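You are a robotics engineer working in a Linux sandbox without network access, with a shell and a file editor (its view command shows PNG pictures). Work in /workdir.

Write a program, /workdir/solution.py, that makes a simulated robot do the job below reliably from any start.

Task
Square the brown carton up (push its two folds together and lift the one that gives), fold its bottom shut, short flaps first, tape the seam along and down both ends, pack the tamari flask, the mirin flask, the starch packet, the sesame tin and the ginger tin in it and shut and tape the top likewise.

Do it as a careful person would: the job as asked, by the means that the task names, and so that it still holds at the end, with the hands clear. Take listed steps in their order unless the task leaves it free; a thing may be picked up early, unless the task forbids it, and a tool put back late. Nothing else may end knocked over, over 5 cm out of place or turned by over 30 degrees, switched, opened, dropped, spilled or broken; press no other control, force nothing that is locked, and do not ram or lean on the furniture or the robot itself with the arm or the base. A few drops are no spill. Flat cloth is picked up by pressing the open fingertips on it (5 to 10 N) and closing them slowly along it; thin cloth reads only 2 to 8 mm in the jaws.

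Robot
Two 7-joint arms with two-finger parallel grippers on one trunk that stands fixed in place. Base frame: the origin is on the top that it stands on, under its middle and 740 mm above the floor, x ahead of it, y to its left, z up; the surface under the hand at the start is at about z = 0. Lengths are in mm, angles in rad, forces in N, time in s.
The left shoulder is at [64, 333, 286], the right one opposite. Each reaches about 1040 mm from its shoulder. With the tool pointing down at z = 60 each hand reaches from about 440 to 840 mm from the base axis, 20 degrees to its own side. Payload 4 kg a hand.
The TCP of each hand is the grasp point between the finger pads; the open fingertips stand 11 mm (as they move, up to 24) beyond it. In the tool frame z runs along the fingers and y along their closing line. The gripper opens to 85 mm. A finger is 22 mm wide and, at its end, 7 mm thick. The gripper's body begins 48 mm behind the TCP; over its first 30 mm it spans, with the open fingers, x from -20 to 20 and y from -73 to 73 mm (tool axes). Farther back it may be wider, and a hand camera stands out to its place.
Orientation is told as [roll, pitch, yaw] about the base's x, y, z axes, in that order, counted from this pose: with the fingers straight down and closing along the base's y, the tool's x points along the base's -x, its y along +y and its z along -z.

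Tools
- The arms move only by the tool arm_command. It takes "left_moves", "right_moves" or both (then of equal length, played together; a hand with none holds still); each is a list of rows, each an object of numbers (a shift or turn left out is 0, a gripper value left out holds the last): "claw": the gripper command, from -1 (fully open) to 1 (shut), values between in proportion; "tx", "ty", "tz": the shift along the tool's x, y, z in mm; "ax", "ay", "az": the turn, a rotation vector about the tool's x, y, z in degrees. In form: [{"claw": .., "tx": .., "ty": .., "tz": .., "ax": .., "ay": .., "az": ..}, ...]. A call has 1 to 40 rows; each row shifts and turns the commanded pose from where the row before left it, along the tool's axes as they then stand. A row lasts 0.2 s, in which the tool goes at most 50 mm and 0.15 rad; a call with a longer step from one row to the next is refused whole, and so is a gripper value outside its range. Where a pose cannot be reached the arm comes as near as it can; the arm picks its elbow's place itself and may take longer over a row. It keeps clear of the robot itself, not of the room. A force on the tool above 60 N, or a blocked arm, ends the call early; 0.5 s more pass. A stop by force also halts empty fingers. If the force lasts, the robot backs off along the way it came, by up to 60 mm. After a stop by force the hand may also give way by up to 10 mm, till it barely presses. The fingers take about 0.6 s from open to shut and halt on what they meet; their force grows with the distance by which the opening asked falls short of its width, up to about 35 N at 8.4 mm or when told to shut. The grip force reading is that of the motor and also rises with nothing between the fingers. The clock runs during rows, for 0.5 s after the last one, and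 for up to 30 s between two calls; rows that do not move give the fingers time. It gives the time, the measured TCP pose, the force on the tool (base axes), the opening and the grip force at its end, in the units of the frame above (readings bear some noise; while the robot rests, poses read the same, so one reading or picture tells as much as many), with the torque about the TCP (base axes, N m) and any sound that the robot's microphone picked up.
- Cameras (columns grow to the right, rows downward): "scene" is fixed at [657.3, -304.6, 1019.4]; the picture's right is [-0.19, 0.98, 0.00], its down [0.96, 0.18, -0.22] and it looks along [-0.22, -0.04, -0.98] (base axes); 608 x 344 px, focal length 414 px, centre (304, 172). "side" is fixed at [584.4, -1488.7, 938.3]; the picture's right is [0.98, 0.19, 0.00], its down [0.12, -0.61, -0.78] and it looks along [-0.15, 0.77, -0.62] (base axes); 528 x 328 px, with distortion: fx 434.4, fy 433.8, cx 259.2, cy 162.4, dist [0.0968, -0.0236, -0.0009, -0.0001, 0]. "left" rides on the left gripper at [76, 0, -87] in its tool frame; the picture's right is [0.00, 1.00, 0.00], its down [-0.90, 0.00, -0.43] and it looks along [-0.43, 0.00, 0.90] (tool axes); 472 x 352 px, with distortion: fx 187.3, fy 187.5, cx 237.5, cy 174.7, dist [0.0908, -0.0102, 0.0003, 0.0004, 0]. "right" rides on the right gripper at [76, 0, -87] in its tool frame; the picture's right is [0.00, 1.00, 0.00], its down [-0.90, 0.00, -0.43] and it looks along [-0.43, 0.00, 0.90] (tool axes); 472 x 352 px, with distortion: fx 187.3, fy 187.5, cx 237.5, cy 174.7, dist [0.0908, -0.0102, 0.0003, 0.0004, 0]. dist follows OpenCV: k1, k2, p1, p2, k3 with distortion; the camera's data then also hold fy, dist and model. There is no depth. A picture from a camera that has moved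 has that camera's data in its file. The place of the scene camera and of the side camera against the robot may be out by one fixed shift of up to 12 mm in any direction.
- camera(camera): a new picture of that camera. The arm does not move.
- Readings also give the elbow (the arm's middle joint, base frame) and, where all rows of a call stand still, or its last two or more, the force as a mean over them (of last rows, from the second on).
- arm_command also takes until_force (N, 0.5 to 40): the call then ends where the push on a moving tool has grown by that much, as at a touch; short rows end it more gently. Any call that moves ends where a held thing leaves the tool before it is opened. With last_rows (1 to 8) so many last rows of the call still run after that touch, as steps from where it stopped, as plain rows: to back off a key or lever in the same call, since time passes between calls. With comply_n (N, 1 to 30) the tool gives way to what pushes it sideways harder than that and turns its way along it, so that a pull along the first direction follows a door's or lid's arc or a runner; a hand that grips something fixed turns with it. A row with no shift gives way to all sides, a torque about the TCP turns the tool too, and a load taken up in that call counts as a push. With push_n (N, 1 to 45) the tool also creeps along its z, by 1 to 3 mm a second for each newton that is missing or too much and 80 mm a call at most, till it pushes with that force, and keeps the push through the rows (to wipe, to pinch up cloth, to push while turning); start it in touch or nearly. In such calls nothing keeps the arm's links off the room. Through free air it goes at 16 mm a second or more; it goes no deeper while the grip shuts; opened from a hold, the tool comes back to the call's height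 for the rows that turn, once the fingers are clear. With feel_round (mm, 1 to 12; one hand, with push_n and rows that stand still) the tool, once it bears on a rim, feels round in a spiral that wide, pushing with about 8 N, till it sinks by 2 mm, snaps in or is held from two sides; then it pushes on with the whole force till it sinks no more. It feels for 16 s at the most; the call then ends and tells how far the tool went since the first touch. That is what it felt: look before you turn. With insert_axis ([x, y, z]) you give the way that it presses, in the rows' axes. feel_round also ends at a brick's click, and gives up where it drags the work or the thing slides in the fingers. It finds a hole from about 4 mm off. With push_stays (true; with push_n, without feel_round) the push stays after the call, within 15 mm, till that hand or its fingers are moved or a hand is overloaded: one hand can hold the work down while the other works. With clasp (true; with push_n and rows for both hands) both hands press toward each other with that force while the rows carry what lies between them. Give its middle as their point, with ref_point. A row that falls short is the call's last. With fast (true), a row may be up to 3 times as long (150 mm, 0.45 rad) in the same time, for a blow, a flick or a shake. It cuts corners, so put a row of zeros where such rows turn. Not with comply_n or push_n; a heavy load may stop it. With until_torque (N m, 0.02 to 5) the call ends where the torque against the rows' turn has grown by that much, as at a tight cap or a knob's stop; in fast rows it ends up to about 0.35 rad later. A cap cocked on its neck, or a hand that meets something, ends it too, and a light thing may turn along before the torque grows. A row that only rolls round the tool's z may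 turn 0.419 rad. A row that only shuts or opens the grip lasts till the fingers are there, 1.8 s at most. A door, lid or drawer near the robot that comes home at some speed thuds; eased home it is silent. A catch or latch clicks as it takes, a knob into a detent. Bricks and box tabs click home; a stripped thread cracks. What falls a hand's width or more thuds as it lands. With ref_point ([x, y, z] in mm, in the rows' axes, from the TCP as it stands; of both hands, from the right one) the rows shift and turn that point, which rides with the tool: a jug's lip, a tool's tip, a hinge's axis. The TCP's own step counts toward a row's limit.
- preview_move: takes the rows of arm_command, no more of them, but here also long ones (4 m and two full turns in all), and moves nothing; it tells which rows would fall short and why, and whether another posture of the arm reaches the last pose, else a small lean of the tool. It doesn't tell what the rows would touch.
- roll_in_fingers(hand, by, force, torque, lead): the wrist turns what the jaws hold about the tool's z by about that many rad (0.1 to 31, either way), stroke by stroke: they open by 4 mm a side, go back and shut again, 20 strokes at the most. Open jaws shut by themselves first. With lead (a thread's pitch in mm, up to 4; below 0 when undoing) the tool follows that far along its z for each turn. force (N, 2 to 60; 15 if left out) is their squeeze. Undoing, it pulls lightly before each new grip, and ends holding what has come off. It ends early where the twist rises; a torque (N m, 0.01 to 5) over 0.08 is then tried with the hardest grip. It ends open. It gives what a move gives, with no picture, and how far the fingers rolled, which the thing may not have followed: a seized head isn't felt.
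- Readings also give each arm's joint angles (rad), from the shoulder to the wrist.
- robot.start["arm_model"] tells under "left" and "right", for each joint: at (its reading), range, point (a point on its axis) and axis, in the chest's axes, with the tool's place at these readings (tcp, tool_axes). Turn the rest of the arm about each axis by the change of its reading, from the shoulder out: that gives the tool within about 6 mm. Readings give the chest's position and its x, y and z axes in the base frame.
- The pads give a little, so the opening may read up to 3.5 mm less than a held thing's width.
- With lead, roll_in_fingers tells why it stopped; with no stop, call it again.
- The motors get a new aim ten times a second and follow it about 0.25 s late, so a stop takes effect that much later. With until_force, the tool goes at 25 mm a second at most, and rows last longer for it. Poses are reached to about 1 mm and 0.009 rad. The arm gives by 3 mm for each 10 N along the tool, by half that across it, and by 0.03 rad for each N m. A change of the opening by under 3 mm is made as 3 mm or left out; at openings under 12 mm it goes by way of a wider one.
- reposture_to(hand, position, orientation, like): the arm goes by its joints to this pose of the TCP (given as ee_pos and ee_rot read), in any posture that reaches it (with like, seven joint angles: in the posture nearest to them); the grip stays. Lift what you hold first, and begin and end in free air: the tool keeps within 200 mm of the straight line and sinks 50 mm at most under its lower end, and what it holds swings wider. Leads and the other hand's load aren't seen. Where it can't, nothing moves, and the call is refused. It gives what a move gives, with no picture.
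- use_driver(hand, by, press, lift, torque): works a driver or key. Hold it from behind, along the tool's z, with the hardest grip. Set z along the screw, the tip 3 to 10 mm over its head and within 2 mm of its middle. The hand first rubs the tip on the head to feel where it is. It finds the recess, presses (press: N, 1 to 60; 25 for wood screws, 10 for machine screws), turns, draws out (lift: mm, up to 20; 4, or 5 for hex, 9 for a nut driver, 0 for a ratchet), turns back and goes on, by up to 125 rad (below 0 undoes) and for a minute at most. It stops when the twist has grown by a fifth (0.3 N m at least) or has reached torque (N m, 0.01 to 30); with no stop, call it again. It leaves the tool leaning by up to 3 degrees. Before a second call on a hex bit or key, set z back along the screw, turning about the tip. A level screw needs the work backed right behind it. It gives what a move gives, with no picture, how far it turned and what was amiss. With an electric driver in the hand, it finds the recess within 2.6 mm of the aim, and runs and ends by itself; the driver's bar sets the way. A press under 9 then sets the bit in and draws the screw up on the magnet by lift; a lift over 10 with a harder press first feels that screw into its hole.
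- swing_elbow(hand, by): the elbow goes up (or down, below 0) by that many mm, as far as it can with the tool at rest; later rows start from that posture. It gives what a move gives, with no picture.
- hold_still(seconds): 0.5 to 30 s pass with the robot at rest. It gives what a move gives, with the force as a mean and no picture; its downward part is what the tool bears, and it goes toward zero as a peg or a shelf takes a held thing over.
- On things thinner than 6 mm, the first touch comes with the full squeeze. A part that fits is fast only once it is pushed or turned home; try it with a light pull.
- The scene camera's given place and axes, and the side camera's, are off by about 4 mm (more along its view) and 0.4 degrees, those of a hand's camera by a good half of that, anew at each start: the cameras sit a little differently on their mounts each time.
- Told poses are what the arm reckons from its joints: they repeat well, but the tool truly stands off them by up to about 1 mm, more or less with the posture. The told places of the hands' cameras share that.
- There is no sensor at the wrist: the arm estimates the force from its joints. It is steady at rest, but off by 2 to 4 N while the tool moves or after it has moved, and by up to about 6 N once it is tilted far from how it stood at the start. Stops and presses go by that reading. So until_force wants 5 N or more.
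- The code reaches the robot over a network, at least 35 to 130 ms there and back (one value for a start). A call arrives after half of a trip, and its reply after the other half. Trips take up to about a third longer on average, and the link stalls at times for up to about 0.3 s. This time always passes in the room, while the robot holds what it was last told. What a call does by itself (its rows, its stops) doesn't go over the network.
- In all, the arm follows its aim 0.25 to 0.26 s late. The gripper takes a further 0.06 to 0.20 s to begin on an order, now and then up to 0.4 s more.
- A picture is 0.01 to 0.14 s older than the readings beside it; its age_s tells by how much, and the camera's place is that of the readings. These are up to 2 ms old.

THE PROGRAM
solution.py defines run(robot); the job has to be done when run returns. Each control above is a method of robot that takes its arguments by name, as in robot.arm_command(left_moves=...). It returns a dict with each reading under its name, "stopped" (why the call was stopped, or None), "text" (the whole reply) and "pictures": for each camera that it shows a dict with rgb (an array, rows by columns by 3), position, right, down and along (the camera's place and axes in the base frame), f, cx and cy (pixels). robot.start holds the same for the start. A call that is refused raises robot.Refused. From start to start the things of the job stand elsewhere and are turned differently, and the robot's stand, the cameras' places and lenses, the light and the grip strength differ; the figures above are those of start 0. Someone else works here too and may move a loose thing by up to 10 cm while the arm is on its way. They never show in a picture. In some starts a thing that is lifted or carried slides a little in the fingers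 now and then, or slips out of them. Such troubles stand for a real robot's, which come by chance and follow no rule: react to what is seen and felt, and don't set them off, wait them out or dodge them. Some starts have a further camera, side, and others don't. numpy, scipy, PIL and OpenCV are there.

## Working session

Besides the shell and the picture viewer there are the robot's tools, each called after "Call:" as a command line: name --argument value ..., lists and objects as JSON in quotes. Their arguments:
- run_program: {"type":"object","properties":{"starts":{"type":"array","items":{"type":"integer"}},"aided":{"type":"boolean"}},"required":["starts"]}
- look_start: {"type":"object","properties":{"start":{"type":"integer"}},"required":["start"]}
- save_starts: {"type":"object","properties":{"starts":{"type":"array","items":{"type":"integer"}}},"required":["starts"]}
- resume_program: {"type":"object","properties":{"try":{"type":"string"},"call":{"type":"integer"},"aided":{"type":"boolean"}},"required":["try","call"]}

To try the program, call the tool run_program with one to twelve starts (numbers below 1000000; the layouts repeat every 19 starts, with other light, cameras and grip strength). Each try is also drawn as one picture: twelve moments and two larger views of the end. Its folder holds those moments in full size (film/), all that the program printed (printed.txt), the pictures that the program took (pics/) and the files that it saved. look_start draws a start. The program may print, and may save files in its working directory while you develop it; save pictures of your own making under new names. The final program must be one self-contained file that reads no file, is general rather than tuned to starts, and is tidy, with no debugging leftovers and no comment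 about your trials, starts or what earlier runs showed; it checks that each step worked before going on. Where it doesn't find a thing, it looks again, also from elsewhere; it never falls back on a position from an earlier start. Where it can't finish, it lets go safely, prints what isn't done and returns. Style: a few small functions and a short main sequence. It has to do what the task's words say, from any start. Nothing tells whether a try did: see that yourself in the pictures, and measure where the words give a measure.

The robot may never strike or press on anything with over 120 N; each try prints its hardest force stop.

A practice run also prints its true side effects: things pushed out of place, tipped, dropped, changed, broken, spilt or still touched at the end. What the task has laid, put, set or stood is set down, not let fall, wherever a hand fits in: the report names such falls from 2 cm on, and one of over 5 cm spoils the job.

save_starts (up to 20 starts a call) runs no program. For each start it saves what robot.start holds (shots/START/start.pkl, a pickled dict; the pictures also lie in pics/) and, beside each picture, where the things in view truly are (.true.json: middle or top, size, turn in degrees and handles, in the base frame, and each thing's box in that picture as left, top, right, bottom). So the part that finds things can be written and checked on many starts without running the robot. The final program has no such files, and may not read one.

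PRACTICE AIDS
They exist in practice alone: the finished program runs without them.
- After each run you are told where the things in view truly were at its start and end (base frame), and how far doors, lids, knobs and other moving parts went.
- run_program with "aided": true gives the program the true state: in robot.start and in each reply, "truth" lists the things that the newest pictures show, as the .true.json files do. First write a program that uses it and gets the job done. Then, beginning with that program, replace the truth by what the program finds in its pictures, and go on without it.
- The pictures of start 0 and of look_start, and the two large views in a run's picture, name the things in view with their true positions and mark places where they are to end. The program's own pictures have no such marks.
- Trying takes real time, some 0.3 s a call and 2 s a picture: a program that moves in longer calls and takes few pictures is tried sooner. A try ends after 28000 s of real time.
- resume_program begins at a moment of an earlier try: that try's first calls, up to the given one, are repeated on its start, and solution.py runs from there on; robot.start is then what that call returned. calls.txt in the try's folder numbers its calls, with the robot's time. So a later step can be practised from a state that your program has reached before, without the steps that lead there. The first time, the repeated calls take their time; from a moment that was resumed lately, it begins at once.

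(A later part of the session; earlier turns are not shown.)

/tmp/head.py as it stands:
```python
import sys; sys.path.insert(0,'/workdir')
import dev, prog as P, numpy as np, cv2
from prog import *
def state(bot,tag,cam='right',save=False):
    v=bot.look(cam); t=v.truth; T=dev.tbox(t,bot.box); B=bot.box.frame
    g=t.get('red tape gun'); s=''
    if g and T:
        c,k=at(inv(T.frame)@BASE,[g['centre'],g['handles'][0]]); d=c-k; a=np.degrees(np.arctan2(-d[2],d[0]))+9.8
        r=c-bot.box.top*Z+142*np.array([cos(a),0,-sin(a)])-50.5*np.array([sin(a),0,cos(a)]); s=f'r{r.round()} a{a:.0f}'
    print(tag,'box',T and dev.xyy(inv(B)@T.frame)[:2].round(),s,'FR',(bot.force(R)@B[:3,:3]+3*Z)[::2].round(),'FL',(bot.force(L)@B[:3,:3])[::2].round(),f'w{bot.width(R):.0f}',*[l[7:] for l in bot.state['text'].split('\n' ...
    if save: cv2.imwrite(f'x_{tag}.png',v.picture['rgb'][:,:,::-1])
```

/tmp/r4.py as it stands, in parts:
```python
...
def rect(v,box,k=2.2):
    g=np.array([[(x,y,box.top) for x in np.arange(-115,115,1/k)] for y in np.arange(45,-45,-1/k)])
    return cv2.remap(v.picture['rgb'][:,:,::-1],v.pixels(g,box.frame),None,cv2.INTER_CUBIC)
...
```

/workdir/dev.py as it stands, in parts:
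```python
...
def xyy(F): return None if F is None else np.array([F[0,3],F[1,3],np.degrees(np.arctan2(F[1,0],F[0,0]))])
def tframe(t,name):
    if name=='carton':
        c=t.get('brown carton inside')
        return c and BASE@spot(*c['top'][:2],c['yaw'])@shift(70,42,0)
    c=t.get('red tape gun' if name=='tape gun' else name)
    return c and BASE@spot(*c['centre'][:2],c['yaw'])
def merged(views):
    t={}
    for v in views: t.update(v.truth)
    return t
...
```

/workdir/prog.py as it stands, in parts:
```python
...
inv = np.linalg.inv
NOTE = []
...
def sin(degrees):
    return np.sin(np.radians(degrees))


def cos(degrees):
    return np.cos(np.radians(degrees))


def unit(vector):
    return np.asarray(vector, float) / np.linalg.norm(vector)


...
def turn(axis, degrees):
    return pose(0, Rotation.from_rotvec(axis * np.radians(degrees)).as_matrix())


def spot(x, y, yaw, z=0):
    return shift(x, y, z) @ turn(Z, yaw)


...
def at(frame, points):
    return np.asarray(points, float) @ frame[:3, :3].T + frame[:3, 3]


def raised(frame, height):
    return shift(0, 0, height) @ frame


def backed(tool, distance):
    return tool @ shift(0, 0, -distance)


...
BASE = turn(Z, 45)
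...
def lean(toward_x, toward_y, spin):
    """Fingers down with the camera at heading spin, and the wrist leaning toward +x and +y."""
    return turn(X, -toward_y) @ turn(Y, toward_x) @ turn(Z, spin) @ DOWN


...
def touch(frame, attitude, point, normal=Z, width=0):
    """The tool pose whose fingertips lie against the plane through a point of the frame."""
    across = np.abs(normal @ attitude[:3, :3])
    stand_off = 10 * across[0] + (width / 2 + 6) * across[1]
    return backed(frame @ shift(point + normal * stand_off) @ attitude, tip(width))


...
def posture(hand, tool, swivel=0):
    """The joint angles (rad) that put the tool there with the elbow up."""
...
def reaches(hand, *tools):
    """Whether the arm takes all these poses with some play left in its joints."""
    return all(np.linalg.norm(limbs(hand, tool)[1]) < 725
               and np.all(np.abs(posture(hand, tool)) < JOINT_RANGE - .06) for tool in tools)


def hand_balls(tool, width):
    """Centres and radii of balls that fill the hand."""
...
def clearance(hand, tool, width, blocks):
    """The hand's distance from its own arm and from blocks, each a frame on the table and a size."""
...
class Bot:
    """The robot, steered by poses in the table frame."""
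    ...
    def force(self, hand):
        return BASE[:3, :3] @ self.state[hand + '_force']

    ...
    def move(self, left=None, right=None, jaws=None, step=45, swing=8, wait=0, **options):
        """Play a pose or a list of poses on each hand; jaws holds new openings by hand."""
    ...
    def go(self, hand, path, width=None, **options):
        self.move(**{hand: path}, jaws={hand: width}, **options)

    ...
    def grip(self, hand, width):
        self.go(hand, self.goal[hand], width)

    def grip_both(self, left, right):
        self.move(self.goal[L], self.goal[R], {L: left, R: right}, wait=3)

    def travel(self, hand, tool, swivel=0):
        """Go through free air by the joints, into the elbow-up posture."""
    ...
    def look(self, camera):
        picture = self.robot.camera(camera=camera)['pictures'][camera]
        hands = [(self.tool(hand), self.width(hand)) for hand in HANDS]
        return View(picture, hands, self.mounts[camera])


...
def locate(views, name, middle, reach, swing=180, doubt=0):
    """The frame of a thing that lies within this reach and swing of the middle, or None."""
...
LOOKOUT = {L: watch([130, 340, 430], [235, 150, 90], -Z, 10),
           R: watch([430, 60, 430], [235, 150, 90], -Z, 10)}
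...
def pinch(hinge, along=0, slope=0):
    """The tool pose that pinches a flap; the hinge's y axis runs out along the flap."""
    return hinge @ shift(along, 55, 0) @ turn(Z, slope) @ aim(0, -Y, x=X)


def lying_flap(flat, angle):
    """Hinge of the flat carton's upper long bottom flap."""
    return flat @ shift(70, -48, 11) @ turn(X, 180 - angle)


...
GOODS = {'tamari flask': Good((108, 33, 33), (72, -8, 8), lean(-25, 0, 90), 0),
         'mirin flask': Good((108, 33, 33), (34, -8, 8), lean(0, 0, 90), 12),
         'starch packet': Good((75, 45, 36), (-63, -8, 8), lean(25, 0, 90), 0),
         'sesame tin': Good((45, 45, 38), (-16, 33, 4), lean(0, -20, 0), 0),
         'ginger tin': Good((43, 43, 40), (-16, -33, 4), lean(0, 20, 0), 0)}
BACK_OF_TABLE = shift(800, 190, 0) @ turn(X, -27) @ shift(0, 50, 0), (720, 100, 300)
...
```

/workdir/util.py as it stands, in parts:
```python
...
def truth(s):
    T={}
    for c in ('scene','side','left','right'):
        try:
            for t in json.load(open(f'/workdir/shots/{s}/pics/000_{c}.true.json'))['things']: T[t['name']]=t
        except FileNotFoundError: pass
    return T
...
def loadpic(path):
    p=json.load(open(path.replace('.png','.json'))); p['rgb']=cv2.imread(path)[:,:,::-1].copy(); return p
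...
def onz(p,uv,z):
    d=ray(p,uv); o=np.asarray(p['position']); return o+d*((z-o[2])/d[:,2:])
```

Call:
resume_program --try "084_start228" --call 36 --aided true

```text
start 228: the program ran to its end; ended at 111 s after 3 calls; force stops 0; side effects: none; picture: runs/086_start228/film.png
truly, at the start (base frame, mm): brown carton middle [523.0, -475.0, 2.0], turned -57.0 degrees; tamari flask middle [268.0, -482.0, 17.0], turned 43.0 degrees; brown carton inside top [488.0, -498.0, 74.0], turned -57.0 degrees; mirin flask middle [250.0, -356.0, 17.0], turned -156.0 degrees; starch packet middle [463.0, -264.0, 18.0], turned 158.0 degrees; sesame tin middle [423.0, -347.0, 19.0], turned 56.0 degrees; ginger tin middle [330.0, -392.0, 20.0], turned -159.0 degrees; brown carton back bottom flap middle [528.0, -638.0, 11.0], turned to 0.0 degrees (shut 90.0, open 0.0); brown carton front bottom flap middle [453.0, -520.0, 2.0], turned to 0.0 degrees (shut 90.0, open 0.0); brown carton left bottom flap middle [440.0, -493.0, 8.0], turned to 0.0 degrees (shut 90.0, open 0.0); brown carton right bottom flap middle [548.0, -661.0, 4.0], turned to -0.0 degrees (shut 90.0, open 0.0); brown carton back wall middle [599.0, -592.0, 11.0], turned to 178.0 degrees (shut 90.0, open 0.0); brown carton left wall middle [507.0, -449.0, 8.0], turned to 2.0 degrees (shut 90.0, open 0.0); brown carton right wall middle [615.0, -618.0, 4.0], turned to 2.0 degrees (shut 90.0, open 0.0); brown carton back top flap middle [669.0, -547.0, 11.0], turned to 0.0 degrees (shut 90.0, open 0.0); brown carton left top flap middle [574.0, -406.0, 8.0], turned to 0.0 degrees (shut 90.0, open 0.0)
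truly, at the end (base frame, mm): brown carton middle [313.0, 72.0, 2.0], turned -90.0 degrees; tamari flask middle [268.0, -482.0, 17.0], turned 43.0 degrees; brown carton inside top [271.0, 72.0, 74.0], turned -90.0 degrees; mirin flask middle [250.0, -356.0, 17.0], turned -156.0 degrees; starch packet middle [463.0, -264.0, 18.0], turned 158.0 degrees; sesame tin middle [423.0, -347.0, 19.0], turned 56.0 degrees; ginger tin middle [330.0, -392.0, 20.0], turned -159.0 degrees; brown carton left wall middle [313.0, 102.0, 8.0], turned to 2.0 degrees (shut 90.0, open 0.0); brown carton right wall middle [313.0, -98.0, 4.0], turned to 2.0 degrees (shut 90.0, open 0.0); brown carton left bottom flap middle [233.0, 102.0, 8.0], turned to 0.0 degrees (shut 90.0, open 0.0); brown carton left top flap middle [393.0, 102.0, 8.0], turned to -0.1 degrees (shut 90.0, open 0.0); brown carton back wall middle [313.0, -68.0, 11.0], turned to 178.0 degrees (shut 90.0, open 0.0); brown carton right top flap middle [393.0, -98.0, 4.0], turned to 0.4 degrees (shut 90.0, open 0.0); brown carton right bottom flap middle [233.0, -98.0, 4.0], turned to 0.1 degrees (shut 90.0, open 0.0); brown carton back bottom flap middle [233.0, -68.0, 28.0], turned to -28.4 degrees (shut 90.0, open 0.0); brown carton front bottom flap middle [229.0, 72.0, 2.0], turned to 0.1 degrees (shut 90.0, open 0.0)
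truly, parts that move: brown carton back bottom flap turns from 90 (shut) to 0 (open) degrees: 0 at the start, -31.8 to 0 on the way, -28.4 at the end; brown carton front bottom flap turns from 90 (shut) to 0 (open) degrees: 0 at the start, 0 to 0.1 on the way, 0.1 at the end; brown carton left bottom flap turns from 90 (shut) to 0 (open) degrees: 0 at the start, 0 to 0 on the way, 0 at the end; brown carton right bottom flap turns from 90 (shut) to 0 (open) degrees: -0 at the start, -0 to 0.1 on the way, 0.1 at the end; brown carton back wall turns from 90 (shut) to 0 (open) degrees: 178 at the start, 174.9 to 178 on the way, 178 at the end; brown carton left wall turns from 90 (shut) to 0 (open) degrees: 2 at the start, 2 to 5.1 on the way, 2 at the end; brown carton right wall turns from 90 (shut) to 0 (open) degrees: 2 at the start, 2 to 5.1 on the way, 2 at the end; brown carton back top flap turns from 90 (shut) to 0 (open) degrees: 0 at the start, 0 to 0 on the way, -0 at the end
#3  stopped in row 5 (left hand): the arm was blocked (upper arm on something outside); the commanded pose is now the measured one
TROUBLE stopped in row 5 (left hand): the arm was blocked (upper arm on something outside); the commanded pose is now the measured one ['move:256']
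```

```bash
cd /workdir; python - <<'EOF'
from prog import *
import json,glob,util
ims=[]
for f in ('runs/084_start228/pics/055_left.png','runs/084_start228/pics/056_right.png','runs/083_start242/pics/000_left.png','runs/083_start242/pics/000_side.png'):
    p=util.loadpic(f); im=util.rect(p,inv(BASE),-250,650,-250,500,res=1.8,z=0); im=np.ascontiguousarray(im)
    for u in range(-200,650,100): cv2.line(im,(int((u+250)/1.8),0),(int((u+250)/1.8),416),(255,255,0),1); cv2.putText(im,str(u),(int((u+250)/1.8)+2,410),0,.35,(0,255,255))
    for v in range(-200,500,100): cv2.line(im,(0,int((500-v)/1.8)),(500,int((500-v)/1.8)),(255,255,0),1); cv2.putText(im,str(v),(2,int((500-v)/1.8)-2),0,.35,(0,255,255))
    ims.append(im)
cv2.imwrite('v/a.png',np.vstack([np.hstack(ims[:2]),np.hstack(ims[2:])]))
# goods extents
P=[]
for s in range(19):
    try: t=util.truth(s)
    except Exception as e: print(s,e); continue
    t=t if isinstance(t,dict) else {x['name']:x for x in t}
    P+=[(n[:3],*at(BASE,t[n]['centre'])[:2].round().tolist()) for n in GOODS if n in t]
print(sorted([p for p in P if p[1]<470],key=lambda p:p[2]))
EOF
```

```text
[('tam', 459.0, -192.0), ('tam', 426.0, -173.0), ('tam', 460.0, -124.0), ('sta', 448.0, -80.0), ('mir', 429.0, -75.0), ('mir', 464.0, -66.0), ('ses', 431.0, -32.0), ('ses', 418.0, -12.0), ('sta', 429.0, 0.0), ('sta', 437.0, 31.0), ('gin', 458.0, 42.0), ('gin', 465.0, 52.0), ('ses', 424.0, 99.0), ('mir', 392.0, 119.0), ('mir', 419.0, 120.0), ('ses', 431.0, 132.0), ('ses', 446.0, 132.0), ('sta', 424.0, 162.0)]
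```

View /workdir/v/a.png

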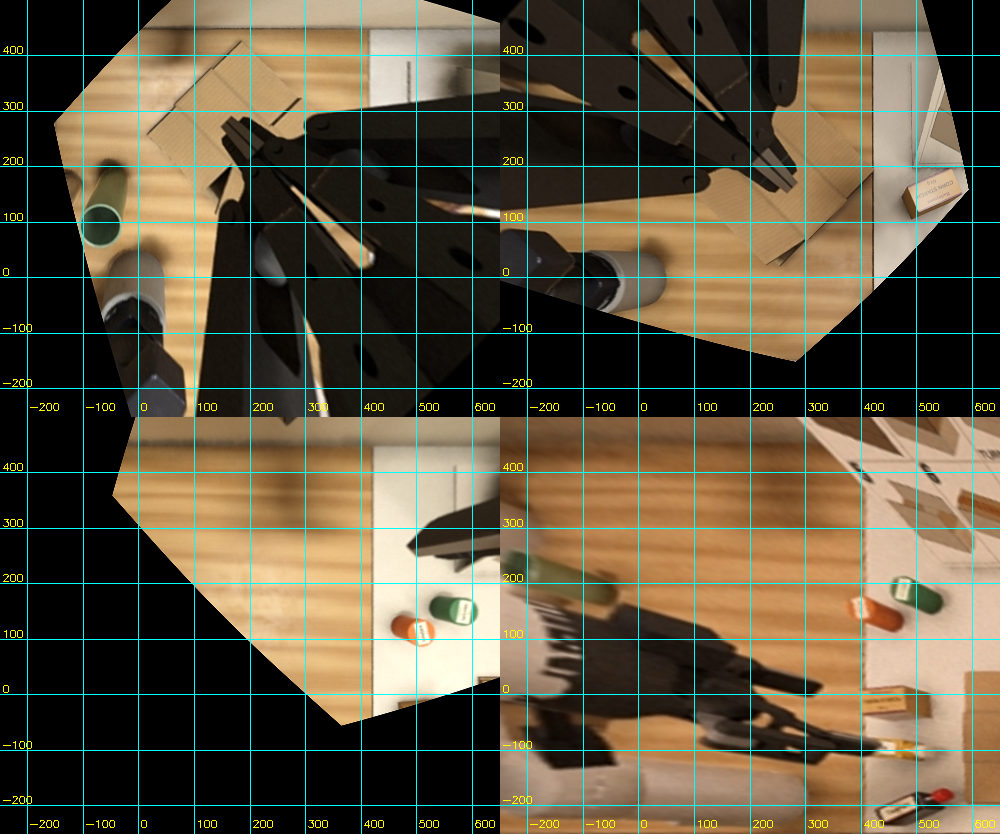

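```bash
cd /workdir; cat /tmp/head.py - > solution.py <<'EOF'
FLAT=spot(200,180,67)
def corner(bot):
    t=bot.look('side').truth
    if not any(n.endswith('wall') for n in t): t=bot.look(L).truth
    return [min(x['now'],180-x['now']) for n,x in t.items() if n.endswith('wall')][0]
def main(robot):
    bot=Bot(robot); bot.mounts['side']=0; bot.carrying='carton'; grasp=pinch(np.eye(4))
    for x,y,yaw in ((520,20,10),(330,180,50)): bot.travel(R,spot(x,y,yaw,255)@turn(X,90)@grasp)
    lying=lying_flap(FLAT,50)@grasp
    bot.travel(R,raised(lying,150)); bot.go(R,lying,step=12); bot.carrying=None
    bot.grip(R,25); bot.go(R,[backed(bot.goal[R],40),raised(backed(bot.goal[R],60),100)],step=20)
    def fing(x,z,side,l): return touch(flat, lean(side*l,0,180), [x,0,z-10*sin(l)], side*X)
    flat=FLAT
    bot.grip_both(0,0)
    bot.travel(R,fing(170,150,1,0)); bot.travel(L,fing(-170,150,-1,0))
    t=dev.merged([bot.look(h) for h in HANDS]); flat=dev.tframe(t,'carton'); print(dev.xyy(flat),corner(bot))
    for zl,zr,l in ((4,9,6),(4,7,6),(5.5,9,6),(4,11,6),(3,6,0)):
        bot.move(fing(-180,60,-1,l),fing(180,60,1,l)); bot.move(fing(-176,zl,-1,l),fing(176,zr,1,l),step=12,wait=2); out=[]
        for d,up in ((3,0),(3,15),(6,15),(10,15),(14,15),(18,15),(22,15)):
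            bot.move(fing(-170+d,zl,-1,l),fing(170-d,zr+up,1,l),step=3,wait=3); c=corner(bot); out.append((round(float((bot.force(R)@FLAT[:3,:3])[0])),c))
            if c>5: break
        print(zl,zr,l,out)
        bot.move(fing(-170+2,zl,-1,l),fing(170-2,zr,1,l),step=3,wait=1)
        bot.move(fing(-176,zl,-1,l),fing(176,zr,1,l),step=3,wait=1); c=corner(bot)
        bot.move(fing(-176,80,-1,l),fing(176,80,1,l)); print('  after',c)
        if c>2.5: bot.go(R,fing(90,80,1,0)); bot.go(R,fing(90,10,1,0),step=15,wait=2); bot.go(R,fing(90,80,1,0)); print('  pressed',corner(bot))
def run(robot): dev.RUN.append('081_start228'); dev.go(robot,main)
EOF
python - <<'EOF'
from prog import *
np.set_printoptions(precision=2,suppress=True,linewidth=200)
FLAT=spot(200,180,67); g=pinch(np.eye(4))
for t in [spot(x,y,yaw,255)@turn(X,90)@g for x,y,yaw in ((520,20,10),(330,180,50))]+[raised(lying_flap(FLAT,50)@g,150),lying_flap(FLAT,50)@g]: print(reaches(R,t),posture(R,t),clearance(R,t,0,[BACK_OF_TABLE]))
for h,s in ((R,1),(L,-1)):
  for l in (0,6,30):
    t=touch(FLAT, lean(s*l,0,180), [170*s,0,4], s*X); print(h,l,reaches(h,t),posture(h,t),hand_balls(t,0)[0][:,1].max())
EOF
```

```text
True [-0.07  0.05 -0.    1.8   0.    1.29 -0.54] 183.2997445154711
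True [ 0.64  0.17 -0.    1.66  0.    1.31 -0.55] 152.05319305386806
True [ 0.21  0.42  0.    1.97 -0.81  1.07  0.69] 57.97641334375041
True [ 0.21  0.77 -0.    2.07 -1.08  0.8   1.14] 24.83227687760501
right 0 True [ 0.8   0.85 -0.    1.52 -0.    0.77  2.73] 393.5571260009661
right 6 True [ 0.77  0.91  0.    1.38 -0.05  0.95  2.78] 406.8864340490529
right 30 True [ 0.7   1.26  0.    0.7  -0.16  1.68  2.85] 498.0808140263055
left 0 True [ 1.47  0.68 -0.    1.97  0.    0.5   1.29] 62.17537875808765
left 6 True [1.55 0.7  0.   1.93 0.19 0.56 1.05] 48.3216380322735
left 30 True [ 1.8   0.86 -0.    1.72  0.53  0.95  0.56] 19.852001806305974
```

Call:
resume_program --try "081_start228" --call 27 --aided true

```text
start 228: the program ran to its end; ended at 197 s after 98 calls; force stops 0; side effects: none; picture: runs/087_start228/film.png
truly, at the start (base frame, mm): brown carton middle [523.0, -475.0, 2.0], turned -57.0 degrees; tamari flask middle [268.0, -482.0, 17.0], turned 43.0 degrees; brown carton inside top [488.0, -498.0, 74.0], turned -57.0 degrees; mirin flask middle [250.0, -356.0, 17.0], turned -156.0 degrees; starch packet middle [463.0, -264.0, 18.0], turned 158.0 degrees; sesame tin middle [423.0, -347.0, 19.0], turned 56.0 degrees; ginger tin middle [330.0, -392.0, 20.0], turned -159.0 degrees; brown carton back bottom flap middle [528.0, -638.0, 11.0], turned to 0.0 degrees (shut 90.0, open 0.0); brown carton front bottom flap middle [453.0, -520.0, 2.0], turned to 0.0 degrees (shut 90.0, open 0.0); brown carton left bottom flap middle [440.0, -493.0, 8.0], turned to 0.0 degrees (shut 90.0, open 0.0); brown carton right bottom flap middle [548.0, -661.0, 4.0], turned to -0.0 degrees (shut 90.0, open 0.0); brown carton back wall middle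 [599.0, -592.0, 11.0], turned to 178.0 degrees (shut 90.0, open 0.0); brown carton left wall middle [507.0, -449.0, 8.0], turned to 2.0 degrees (shut 90.0, open 0.0); brown carton right wall middle [615.0, -618.0, 4.0], turned to 2.0 degrees (shut 90.0, open 0.0); brown carton back top flap middle [669.0, -547.0, 11.0], turned to 0.0 degrees (shut 90.0, open 0.0); brown carton left top flap middle [574.0, -406.0, 8.0], turned to 0.0 degrees (shut 90.0, open 0.0)
truly, at the end (base frame, mm): brown carton middle [197.0, -35.0, 2.0], turned 23.0 degrees; tamari flask middle [268.0, -482.0, 17.0], turned 43.0 degrees; brown carton inside top [214.0, -73.0, 74.0], turned 23.0 degrees; mirin flask middle [250.0, -356.0, 17.0], turned -156.0 degrees; starch packet middle [463.0, -264.0, 18.0], turned 158.0 degrees; sesame tin middle [423.0, -347.0, 19.0], turned 56.0 degrees; ginger tin middle [330.0, -392.0, 20.0], turned -159.0 degrees; brown carton left wall middle [170.0, -47.0, 8.0], turned to 2.0 degrees (shut 90.0, open 0.0); brown carton back wall middle [326.0, 21.0, 11.0], turned to 178.0 degrees (shut 90.0, open 0.0); brown carton left top flap middle [138.0, 27.0, 8.0], turned to -0.4 degrees (shut 90.0, open 0.0); brown carton left bottom flap middle [201.0, -120.0, 8.0], turned to -0.0 degrees (shut 90.0, open 0.0); brown carton right bottom flap middle [385.0, -41.0, 4.0], turned to 0.1 degrees (shut 90.0, open 0.0); brown carton back bottom flap middle [357.0, -52.0, 27.0], turned to -28.2 degrees (shut 90.0, open 0.0); brown carton back top flap middle [293.0, 98.0, 11.0], turned to -0.3 degrees (shut 90.0, open 0.0); brown carton front top flap middle [164.0, 42.0, 2.0], turned to 0.8 degrees (shut 90.0, open 0.0); brown carton front bottom flap middle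 [231.0, -112.0, 2.0], turned to 0.2 degrees (shut 90.0, open 0.0)
truly, parts that move: brown carton back bottom flap turns from 90 (shut) to 0 (open) degrees: 0 at the start, -60.2 to 0.4 on the way, -28.2 at the end; brown carton front bottom flap turns from 90 (shut) to 0 (open) degrees: 0 at the start, 0 to 0.2 on the way, 0.2 at the end; brown carton left bottom flap turns from 90 (shut) to 0 (open) degrees: 0 at the start, 0 to 0 on the way, -0 at the end; brown carton right bottom flap turns from 90 (shut) to 0 (open) degrees: -0 at the start, -0 to 0.1 on the way, 0.1 at the end; brown carton back wall turns from 90 (shut) to 0 (open) degrees: 178 at the start, 167 to 178 on the way, 178 at the end; brown carton left wall turns from 90 (shut) to 0 (open) degrees: 2 at the start, 2 to 13 on the way, 2 at the end; brown carton right wall turns from 90 (shut) to 0 (open) degrees: 2 at the start, 2 to 13 on the way, 2 at the end; brown carton back top flap turns from 90 (shut) to 0 (open) degrees: 0 at the start, -0.4 to 0 on the way, -0.3 at the end
[190.9 179.6  68. ] 2.0
4 9 6 [(5, 2.0), (4, 2.0), (8, 2.0), (13, 2.0), (19, 10.7)]
  after 2.0
4 7 6 [(3, 2.0), (3, 2.0), (7, 2.0), (12, 2.0), (18, 2.0), (23, 11.7)]
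  after 2.0
5.5 9 6 [(3, 2.0), (4, 2.0), (9, 2.0), (14, 2.0), (18, 10.8)]
  after 2.0
4 11 6 [(3, 2.0), (3, 2.0), (8, 2.0), (11, 2.0), (17, 2.0), (24, 2.0), (29, 13.0)]
  after 2.0
3 6 0 [(5, 2.0), (4, 2.0), (9, 2.0), (15, 2.0), (20, 10.8)]
  after 2.0
done
```

```bash
cd /workdir; head -8 runs/087_start228/log.txt | cut -c1-150; cat /tmp/head.py - > solution.py <<'EOF'
FLAT=spot(200,180,67)
def rep(bot,tag,save=False):
    t=dict(bot.look('side').truth)
    if not any(n.endswith('wall') for n in t) or 'brown carton' not in t: t.update(bot.look(L).truth)
    A=FLAT[:3,:3]; c=t.get('brown carton')
    print(tag,[min(x['now'],180-x['now']) for n,x in t.items() if n.endswith('wall')][:1],c and (at(inv(FLAT)@BASE,c['centre']).round().tolist(),c['yaw']+45,c['tilt']),'L',(bot.force(L)@A).round(),'R',(bot.force(R)@A).round())
    if save:
        for c in ('side',L,R): cv2.imwrite(f'x_{tag}_{c}.png',bot.look(c).picture['rgb'][:,:,::-1])
def main(robot):
    bot=Bot(robot); bot.mounts['side']=0
    for h in HANDS: bot.grip(h,85); bot.travel(h,LOOKOUT[h])
    views=[bot.look(h) for h in HANDS]
    flat=P.locate(views,'carton',FLAT,110,30,.5); print(dev.xyy(flat),P.NOTE[-1])
    def hands(corner,squeeze,up=0):
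        left=[-170+squeeze,0,2.5+11*sin(corner/3)+up]
        right=[30+140*cos(corner)+4*sin(corner)-squeeze,0,134*sin(corner)+up]
        return touch(flat,lean(-corner/3,0,180),left,-X),touch(flat,lean(-corner/5,0,180),right,X)
    bot.grip_both(0,0)
    for h,t in zip(HANDS,hands(2,-10,120)): bot.travel(h,t)
    bot.move(*hands(2,-10,25)); bot.move(*hands(2,-10),step=8); rep(bot,'down')
    for c,s in ((2,6),(8,10),(8,17),(15,14),(25,8),(35,4),(50,2),(60,2),(70,2),(80,2),(90,2),(75,2),(60,1),(45,0),(35,-3)):
        bot.move(*hands(c,s),step=6,wait=2); rep(bot,f'c{c}_{s}',c in(90,35))
    bot.move(*hands(35,-15)); bot.move(*hands(35,-15,120)); rep(bot,'off',True)
def run(robot): dev.RUN.append('081_start228'); dev.go(robot,main)
EOF
```

```text
#1 71s  R[520.  20. 310.] e0 F[-1.8  0.9 -0.3] w3.5 
#2 74s  R[330. 180. 310.] e0 F[-1.4  0.7 -0.5] w3.5 
#3 78s  R[304. 212. 203.] e0 F[-1.6  1.3 -0.6] w3.5 
#4 82s  R[304. 212.  54.] e1 F[0.6 1.7 2.3] w3.5 
#5 83s  R[304. 211.  54.] e1 F[-0.4  2.4  0.5] w25.4 
#6 85s  R[340. 197. 200.] e1 F[-0.6  1.3  0. ] w25.0 
#7 87s  L[-30. 270. 400.] e0 F[ 0.3 -1.3  1. ] w0.0 R[340. 197. 200.] e1 F[-0.6  1.5  0.1] w0.0 
#8 94s  R[270. 346. 173.] e0 F[-0.4  0.1 -0.1] w0.0 
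```

Call:
resume_program --try "087_start228" --call 33 --aided true

```text
start 228: the program ran to its end; ended at 161 s after 57 calls; force stops 0; side effects: none; picture: runs/088_start228/film.png
truly, at the start (base frame, mm): brown carton middle [523.0, -475.0, 2.0], turned -57.0 degrees; tamari flask middle [268.0, -482.0, 17.0], turned 43.0 degrees; brown carton inside top [488.0, -498.0, 74.0], turned -57.0 degrees; mirin flask middle [250.0, -356.0, 17.0], turned -156.0 degrees; starch packet middle [463.0, -264.0, 18.0], turned 158.0 degrees; sesame tin middle [423.0, -347.0, 19.0], turned 56.0 degrees; ginger tin middle [330.0, -392.0, 20.0], turned -159.0 degrees; brown carton back bottom flap middle [528.0, -638.0, 11.0], turned to 0.0 degrees (shut 90.0, open 0.0); brown carton front bottom flap middle [453.0, -520.0, 2.0], turned to 0.0 degrees (shut 90.0, open 0.0); brown carton left bottom flap middle [440.0, -493.0, 8.0], turned to 0.0 degrees (shut 90.0, open 0.0); brown carton right bottom flap middle [548.0, -661.0, 4.0], turned to -0.0 degrees (shut 90.0, open 0.0); brown carton back wall middle [599.0, -592.0, 11.0], turned to 178.0 degrees (shut 90.0, open 0.0); brown carton left wall middle [507.0, -449.0, 8.0], turned to 2.0 degrees (shut 90.0, open 0.0); brown carton right wall middle [615.0, -618.0, 4.0], turned to 2.0 degrees (shut 90.0, open 0.0); brown carton back top flap middle [669.0, -547.0, 11.0], turned to 0.0 degrees (shut 90.0, open 0.0); brown carton left top flap middle [574.0, -406.0, 8.0], turned to 0.0 degrees (shut 90.0, open 0.0)
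truly, at the end (base frame, mm): brown carton middle [195.0, -36.0, 2.0], turned 23.0 degrees; tamari flask middle [268.0, -482.0, 17.0], turned 43.0 degrees; brown carton inside top [211.0, -74.0, 74.0], turned 23.0 degrees; mirin flask middle [250.0, -356.0, 17.0], turned -156.0 degrees; starch packet middle [463.0, -264.0, 18.0], turned 158.0 degrees; sesame tin middle [423.0, -347.0, 19.0], turned 56.0 degrees; ginger tin middle [330.0, -392.0, 20.0], turned -159.0 degrees; brown carton left wall middle [156.0, -52.0, 44.0], turned to 33.6 degrees (shut 90.0, open 0.0); brown carton left top flap middle [124.0, 21.0, 44.0], turned to -0.4 degrees (shut 90.0, open 0.0); brown carton left bottom flap middle [187.0, -126.0, 44.0], turned to 0.0 degrees (shut 90.0, open 0.0); brown carton back wall middle [302.0, 10.0, 83.0], turned to 146.4 degrees (shut 90.0, open 0.0); brown carton back bottom flap middle [333.0, -64.0, 100.0], turned to -28.3 degrees (shut 90.0, open 0.0); brown carton right wall middle [342.0, 26.0, 41.0], turned to 33.6 degrees (shut 90.0, open 0.0); brown carton back top flap middle [270.0, 87.0, 83.0], turned to -0.3 degrees (shut 90.0, open 0.0); brown carton front top flap middle [162.0, 42.0, 2.0], turned to 0.9 degrees (shut 90.0, open 0.0); brown carton right bottom flap middle [373.0, -47.0, 41.0], turned to 0.1 degrees (shut 90.0, open 0.0)
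truly, parts that move: brown carton back bottom flap turns from 90 (shut) to 0 (open) degrees: 0 at the start, -48.3 to 0 on the way, -28.3 at the end; brown carton front bottom flap turns from 90 (shut) to 0 (open) degrees: 0 at the start, 0 to 0.1 on the way, 0.1 at the end; brown carton left bottom flap turns from 90 (shut) to 0 (open) degrees: 0 at the start, 0 to 0 on the way, 0 at the end; brown carton right bottom flap turns from 90 (shut) to 0 (open) degrees: -0 at the start, -0 to 0.1 on the way, 0.1 at the end; brown carton back wall turns from 90 (shut) to 0 (open) degrees: 178 at the start, 88 to 178 on the way, 146.4 at the end; brown carton left wall turns from 90 (shut) to 0 (open) degrees: 2 at the start, 2 to 92 on the way, 33.6 at the end; brown carton right wall turns from 90 (shut) to 0 (open) degrees: 2 at the start, 2 to 92 on the way, 33.6 at the end; brown carton back top flap turns from 90 (shut) to 0 (open) degrees: 0 at the start, -0.4 to 0 on the way, -0.3 at the end
[189.9 178.9  67.2] -0.10629615
down [2.0] ([-74.0, 8.0, 2.0], 68.0, 0) L [ 1. -1.  1.] R [-0.  1.  0.]
c2_6 [2.0] ([-74.0, 8.0, 3.0], 68.0, 0) L [-10.   1.  -0.] R [ 9.  1. -1.]
c8_10 [2.0] ([-74.0, 8.0, 8.0], 68.0, 3) L [-16.  -0.  -0.] R [14. -0.  1.]
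c8_17 [11.0] ([-74.0, 6.0, 3.0], 68.0, 0) L [-24.   0.   0.] R [23. -0.  3.]
c15_14 [17.8] ([-72.0, 7.0, 3.0], 68.0, 1) L [-20.   1.  -0.] R [19.  1.  4.]
c25_8 [26.3] ([-73.0, 7.0, 3.0], 68.0, 1) L [-10.   1.  -3.] R [11.  1.  3.]
c35_4 [35.2] ([-74.0, 8.0, 4.0], 68.0, 1) L [-8.  0. -3.] R [8. 0. 2.]
c50_2 [49.1] ([-77.0, 7.0, 5.0], 68.0, 2) L [-6.  1. -1.] R [7. 0. 3.]
c60_2 [59.7] ([-77.0, 7.0, 6.0], 68.0, 2) L [-6.  1. -1.] R [ 9. -0.  5.]
c70_2 [70.2] ([-76.0, 8.0, 6.0], 68.0, 3) L [-6.  1. -2.] R [ 7. -2. 11.]
c80_2 [81.0] ([-76.0, 8.0, 7.0], 68.0, 3) L [-5.  1. -2.] R [ 5. -3. 17.]
c90_2 [88.1] ([-76.0, 9.0, 8.0], 68.0, 3) L [-4.  2. -3.] R [ 3. -3. 22.]
c75_2 [76.2] ([-75.0, 9.0, 7.0], 69.0, 3) L [-5. -0. -1.] R [ 7.  1. 15.]
c60_1 [60.0] ([-76.0, 9.0, 6.0], 69.0, 2) L [-4.  1.  0.] R [6. 2. 7.]
c45_0 [44.2] ([-76.0, 8.0, 5.0], 68.0, 2) L [-3.  0.  0.] R [5. 2. 4.]
c35_-3 [33.6] ([-77.0, 7.0, 4.0], 68.0, 1) L [ 1.  1. -0.] R [-0.  2. -1.]
off [33.6] ([-77.0, 7.0, 2.0], 68.0, 0) L [ 0.  1. -1.] R [-0. -0. -2.]
done
```

```bash
cd /workdir; python -c "
import cv2,numpy as np
r='runs/088_start228/'
a=[cv2.resize(cv2.imread(r+'x_%s_side.png'%n)[:170,130:430],(472,352)) for n in ('c90_2','off')]
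b=[cv2.imread(r+'x_%s_%s.png'%(n,c)) for n in ('c90_2','off') for c in ('left','right')]
cv2.imwrite('v/a.png',np.vstack([np.hstack([a[0],*b[:2]]),np.hstack([a[1],*b[2:]])]))"; grep -n " R\[" runs/088_start228/log.txt | sed -n 14,19p | cut -c1-170
```

```text
18:#30 140s  L[117.   3.  28.] e5 F[-3.  -5.6 -1.1] w0.0 R[233. 282. 145.] e8 F[3.7 7.7 5.3] w0.0 
19:#32 142s  L[116.   2.  29.] e5 F[-3.  -5.4 -1.5] w0.0 R[224. 262. 157.] e10 F[ 4.6  6.2 10.8] w0.0 
20:#34 144s  L[116.   2.  29.] e5 F[-2.6 -4.7 -2.1] w0.0 R[214. 239. 165.] e12 F[ 4.4  3.5 17.1] w0.0 
21:#36 147s  L[115.   1.  28.] e4 F[-3.3 -3.3 -2.6] w0.0 R[204. 215. 169.] e13 F[ 4.   1.5 22.4] w0.0 
22:#41 150s  L[116.   3.  29.] e4 F[-2.  -4.9 -0.8] w0.0 R[218. 251. 162.] e11 F[ 1.5  6.4 15.2] w0.0 
23:#43 152s  L[116.   4.  28.] e3 F[-3.  -3.4  0.1] w0.0 R[231. 283. 145.] e8 F[0.2 6.7 7.1] w0.0 
```

View /workdir/v/a.png

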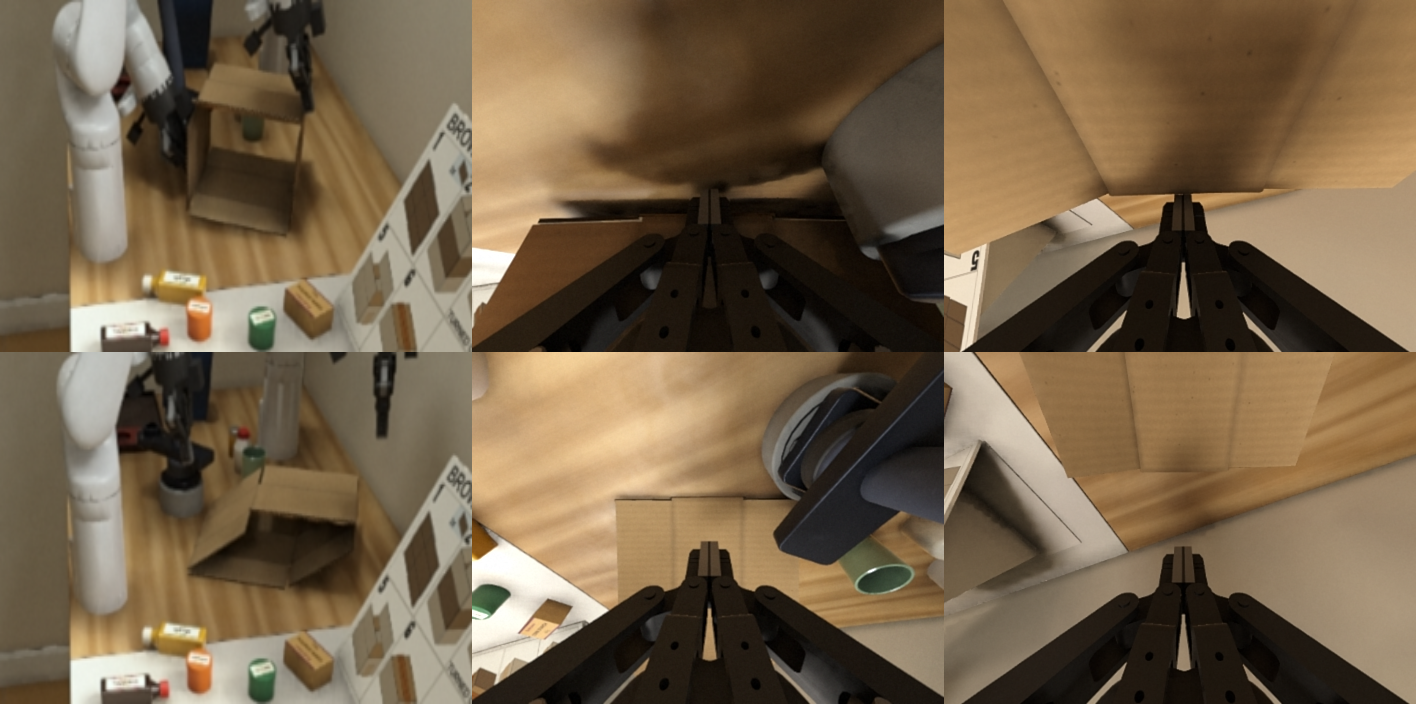

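```bash
cd /workdir; ls runs/088_start228/pics/*left.png runs/088_start228/pics/*right.png | tr '\n' ' '; python -c "
import cv2,numpy as np,glob
f=sorted(glob.glob('runs/088_start228/pics/*left.png')); g=sorted(glob.glob('runs/088_start228/pics/*right.png'))
print(f[-1],f[-5:],g[-5:])
a=[cv2.imread(x) for x in (f[-1],'runs/084_start228/pics/055_left.png','runs/084_start228/pics/056_right.png')]
cv2.imwrite('v/a.png',np.hstack(a))"
```

```text
runs/088_start228/pics/053_left.png runs/088_start228/pics/054_right.png runs/088_start228/pics/078_left.png runs/088_start228/pics/079_right.png runs/088_start228/pics/092_left.png runs/088_start228/pics/093_right.png runs/088_start228/pics/104_left.png runs/088_start228/pics/106_right.png runs/088_start228/pics/111_left.png runs/088_start228/pics/112_right.png runs/088_start228/pics/111_left.png ['runs/088_start228/pics/053_left.png', 'runs/088_start228/pics/078_left.png', 'runs/088_start228/pics/092_left.png', 'runs/088_start228/pics/104_left.png', 'runs/088_start228/pics/111_left.png'] ['runs/088_start228/pics/054_right.png', 'runs/088_start228/pics/079_right.png', 'runs/088_start228/pics/093_right.png', 'runs/088_start228/pics/106_right.png', 'runs/088_start228/pics/112_right.png']
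```

View /workdir/v/a.png

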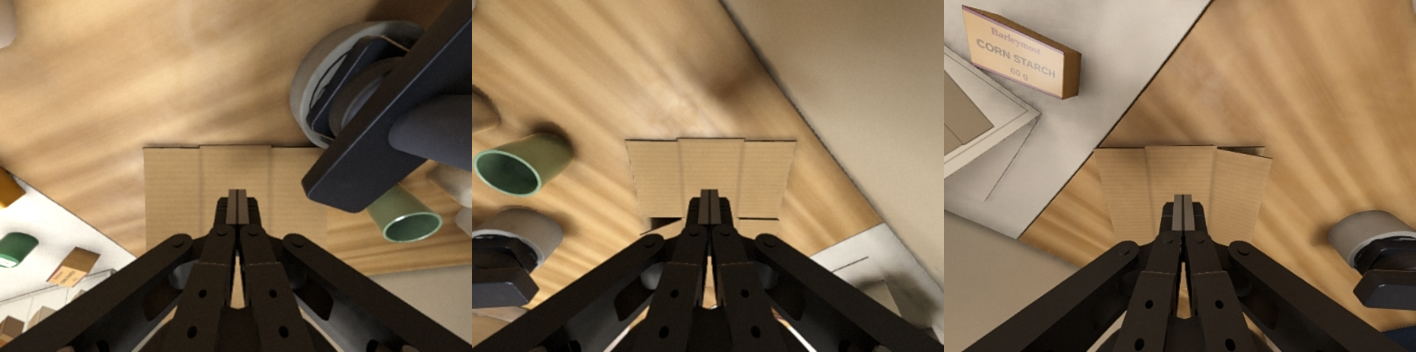

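```bash
cd /workdir; sed -n 46,53p util.py; python - <<'EOF'
from prog import *
import util
np.set_printoptions(precision=0,suppress=True,linewidth=200)
p=[util.loadpic(f) for f in ('runs/088_start228/pics/111_left.png','runs/084_start228/pics/055_left.png','runs/084_start228/pics/056_right.png')]
def tri(*obs):
    A=np.zeros((3,3)); b=np.zeros(3); ls=[]
    for i,uv in obs:
        o=np.array(p[i]['position']); d=unit(np.ravel(util.onz(p[i],uv,-500))-o); M=np.eye(3)-np.outer(d,d); A+=M; b+=M@o; ls.append((M,o))
    x=np.linalg.solve(A,b); return at(BASE,x),[round(np.linalg.norm(M@(x-o))) for M,o in ls]
for a in ((305,192),(357,211)):
  for b in ((87,283),(85,303),(45,305)):
    print(a,b,tri((0,a),(1,b)))
  for b in ((411,292),(420,303),(425,272)): print(a,'R',b,tri((0,a),(2,b)))
EOF
```

```text
def ray(p,uv):
    uv=np.asarray(uv,float).reshape(-1,1,2); K=np.array([[p['f'],0,p['cx']],[0,p.get('fy',p['f']),p['cy']],[0,0,1]])
    n=cv2.undistortPoints(uv,K,np.array(p.get('dist',[0]*5),float))[:,0]
    return n[:,:1]*np.asarray(p['right'])+n[:,1:]*np.asarray(p['down'])+np.asarray(p['along'])
def onz(p,uv,z):
    d=ray(p,uv); o=np.asarray(p['position']); return o+d*((z-o[2])/d[:,2:])
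(305, 192) (87, 283) (array([71., 51., 82.]), [7, 7])
(305, 192) (85, 303) (array([79., 37., 98.]), [14, 14])
(305, 192) (45, 305) (array([ 60.,  24., 106.]), [6, 6])
(305, 192) R (411, 292) (array([62., 54., 93.]), [11, 11])
(305, 192) R (420, 303) (array([ 61.,  51., 102.]), [16, 16])
(305, 192) R (425, 272) (array([66., 34., 93.]), [3, 3])
(357, 211) (87, 283) (array([52., 73., 98.]), [23, 23])
(357, 211) (85, 303) (array([ 62.,  57., 112.]), [28, 28])
(357, 211) (45, 305) (array([ 45.,  46., 117.]), [9, 9])
(357, 211) R (411, 292) (array([31., 67., 95.]), [7, 7])
(357, 211) R (420, 303) (array([ 31.,  64., 104.]), [1, 1])
(357, 211) R (425, 272) (array([42., 42., 98.]), [20, 20])
```

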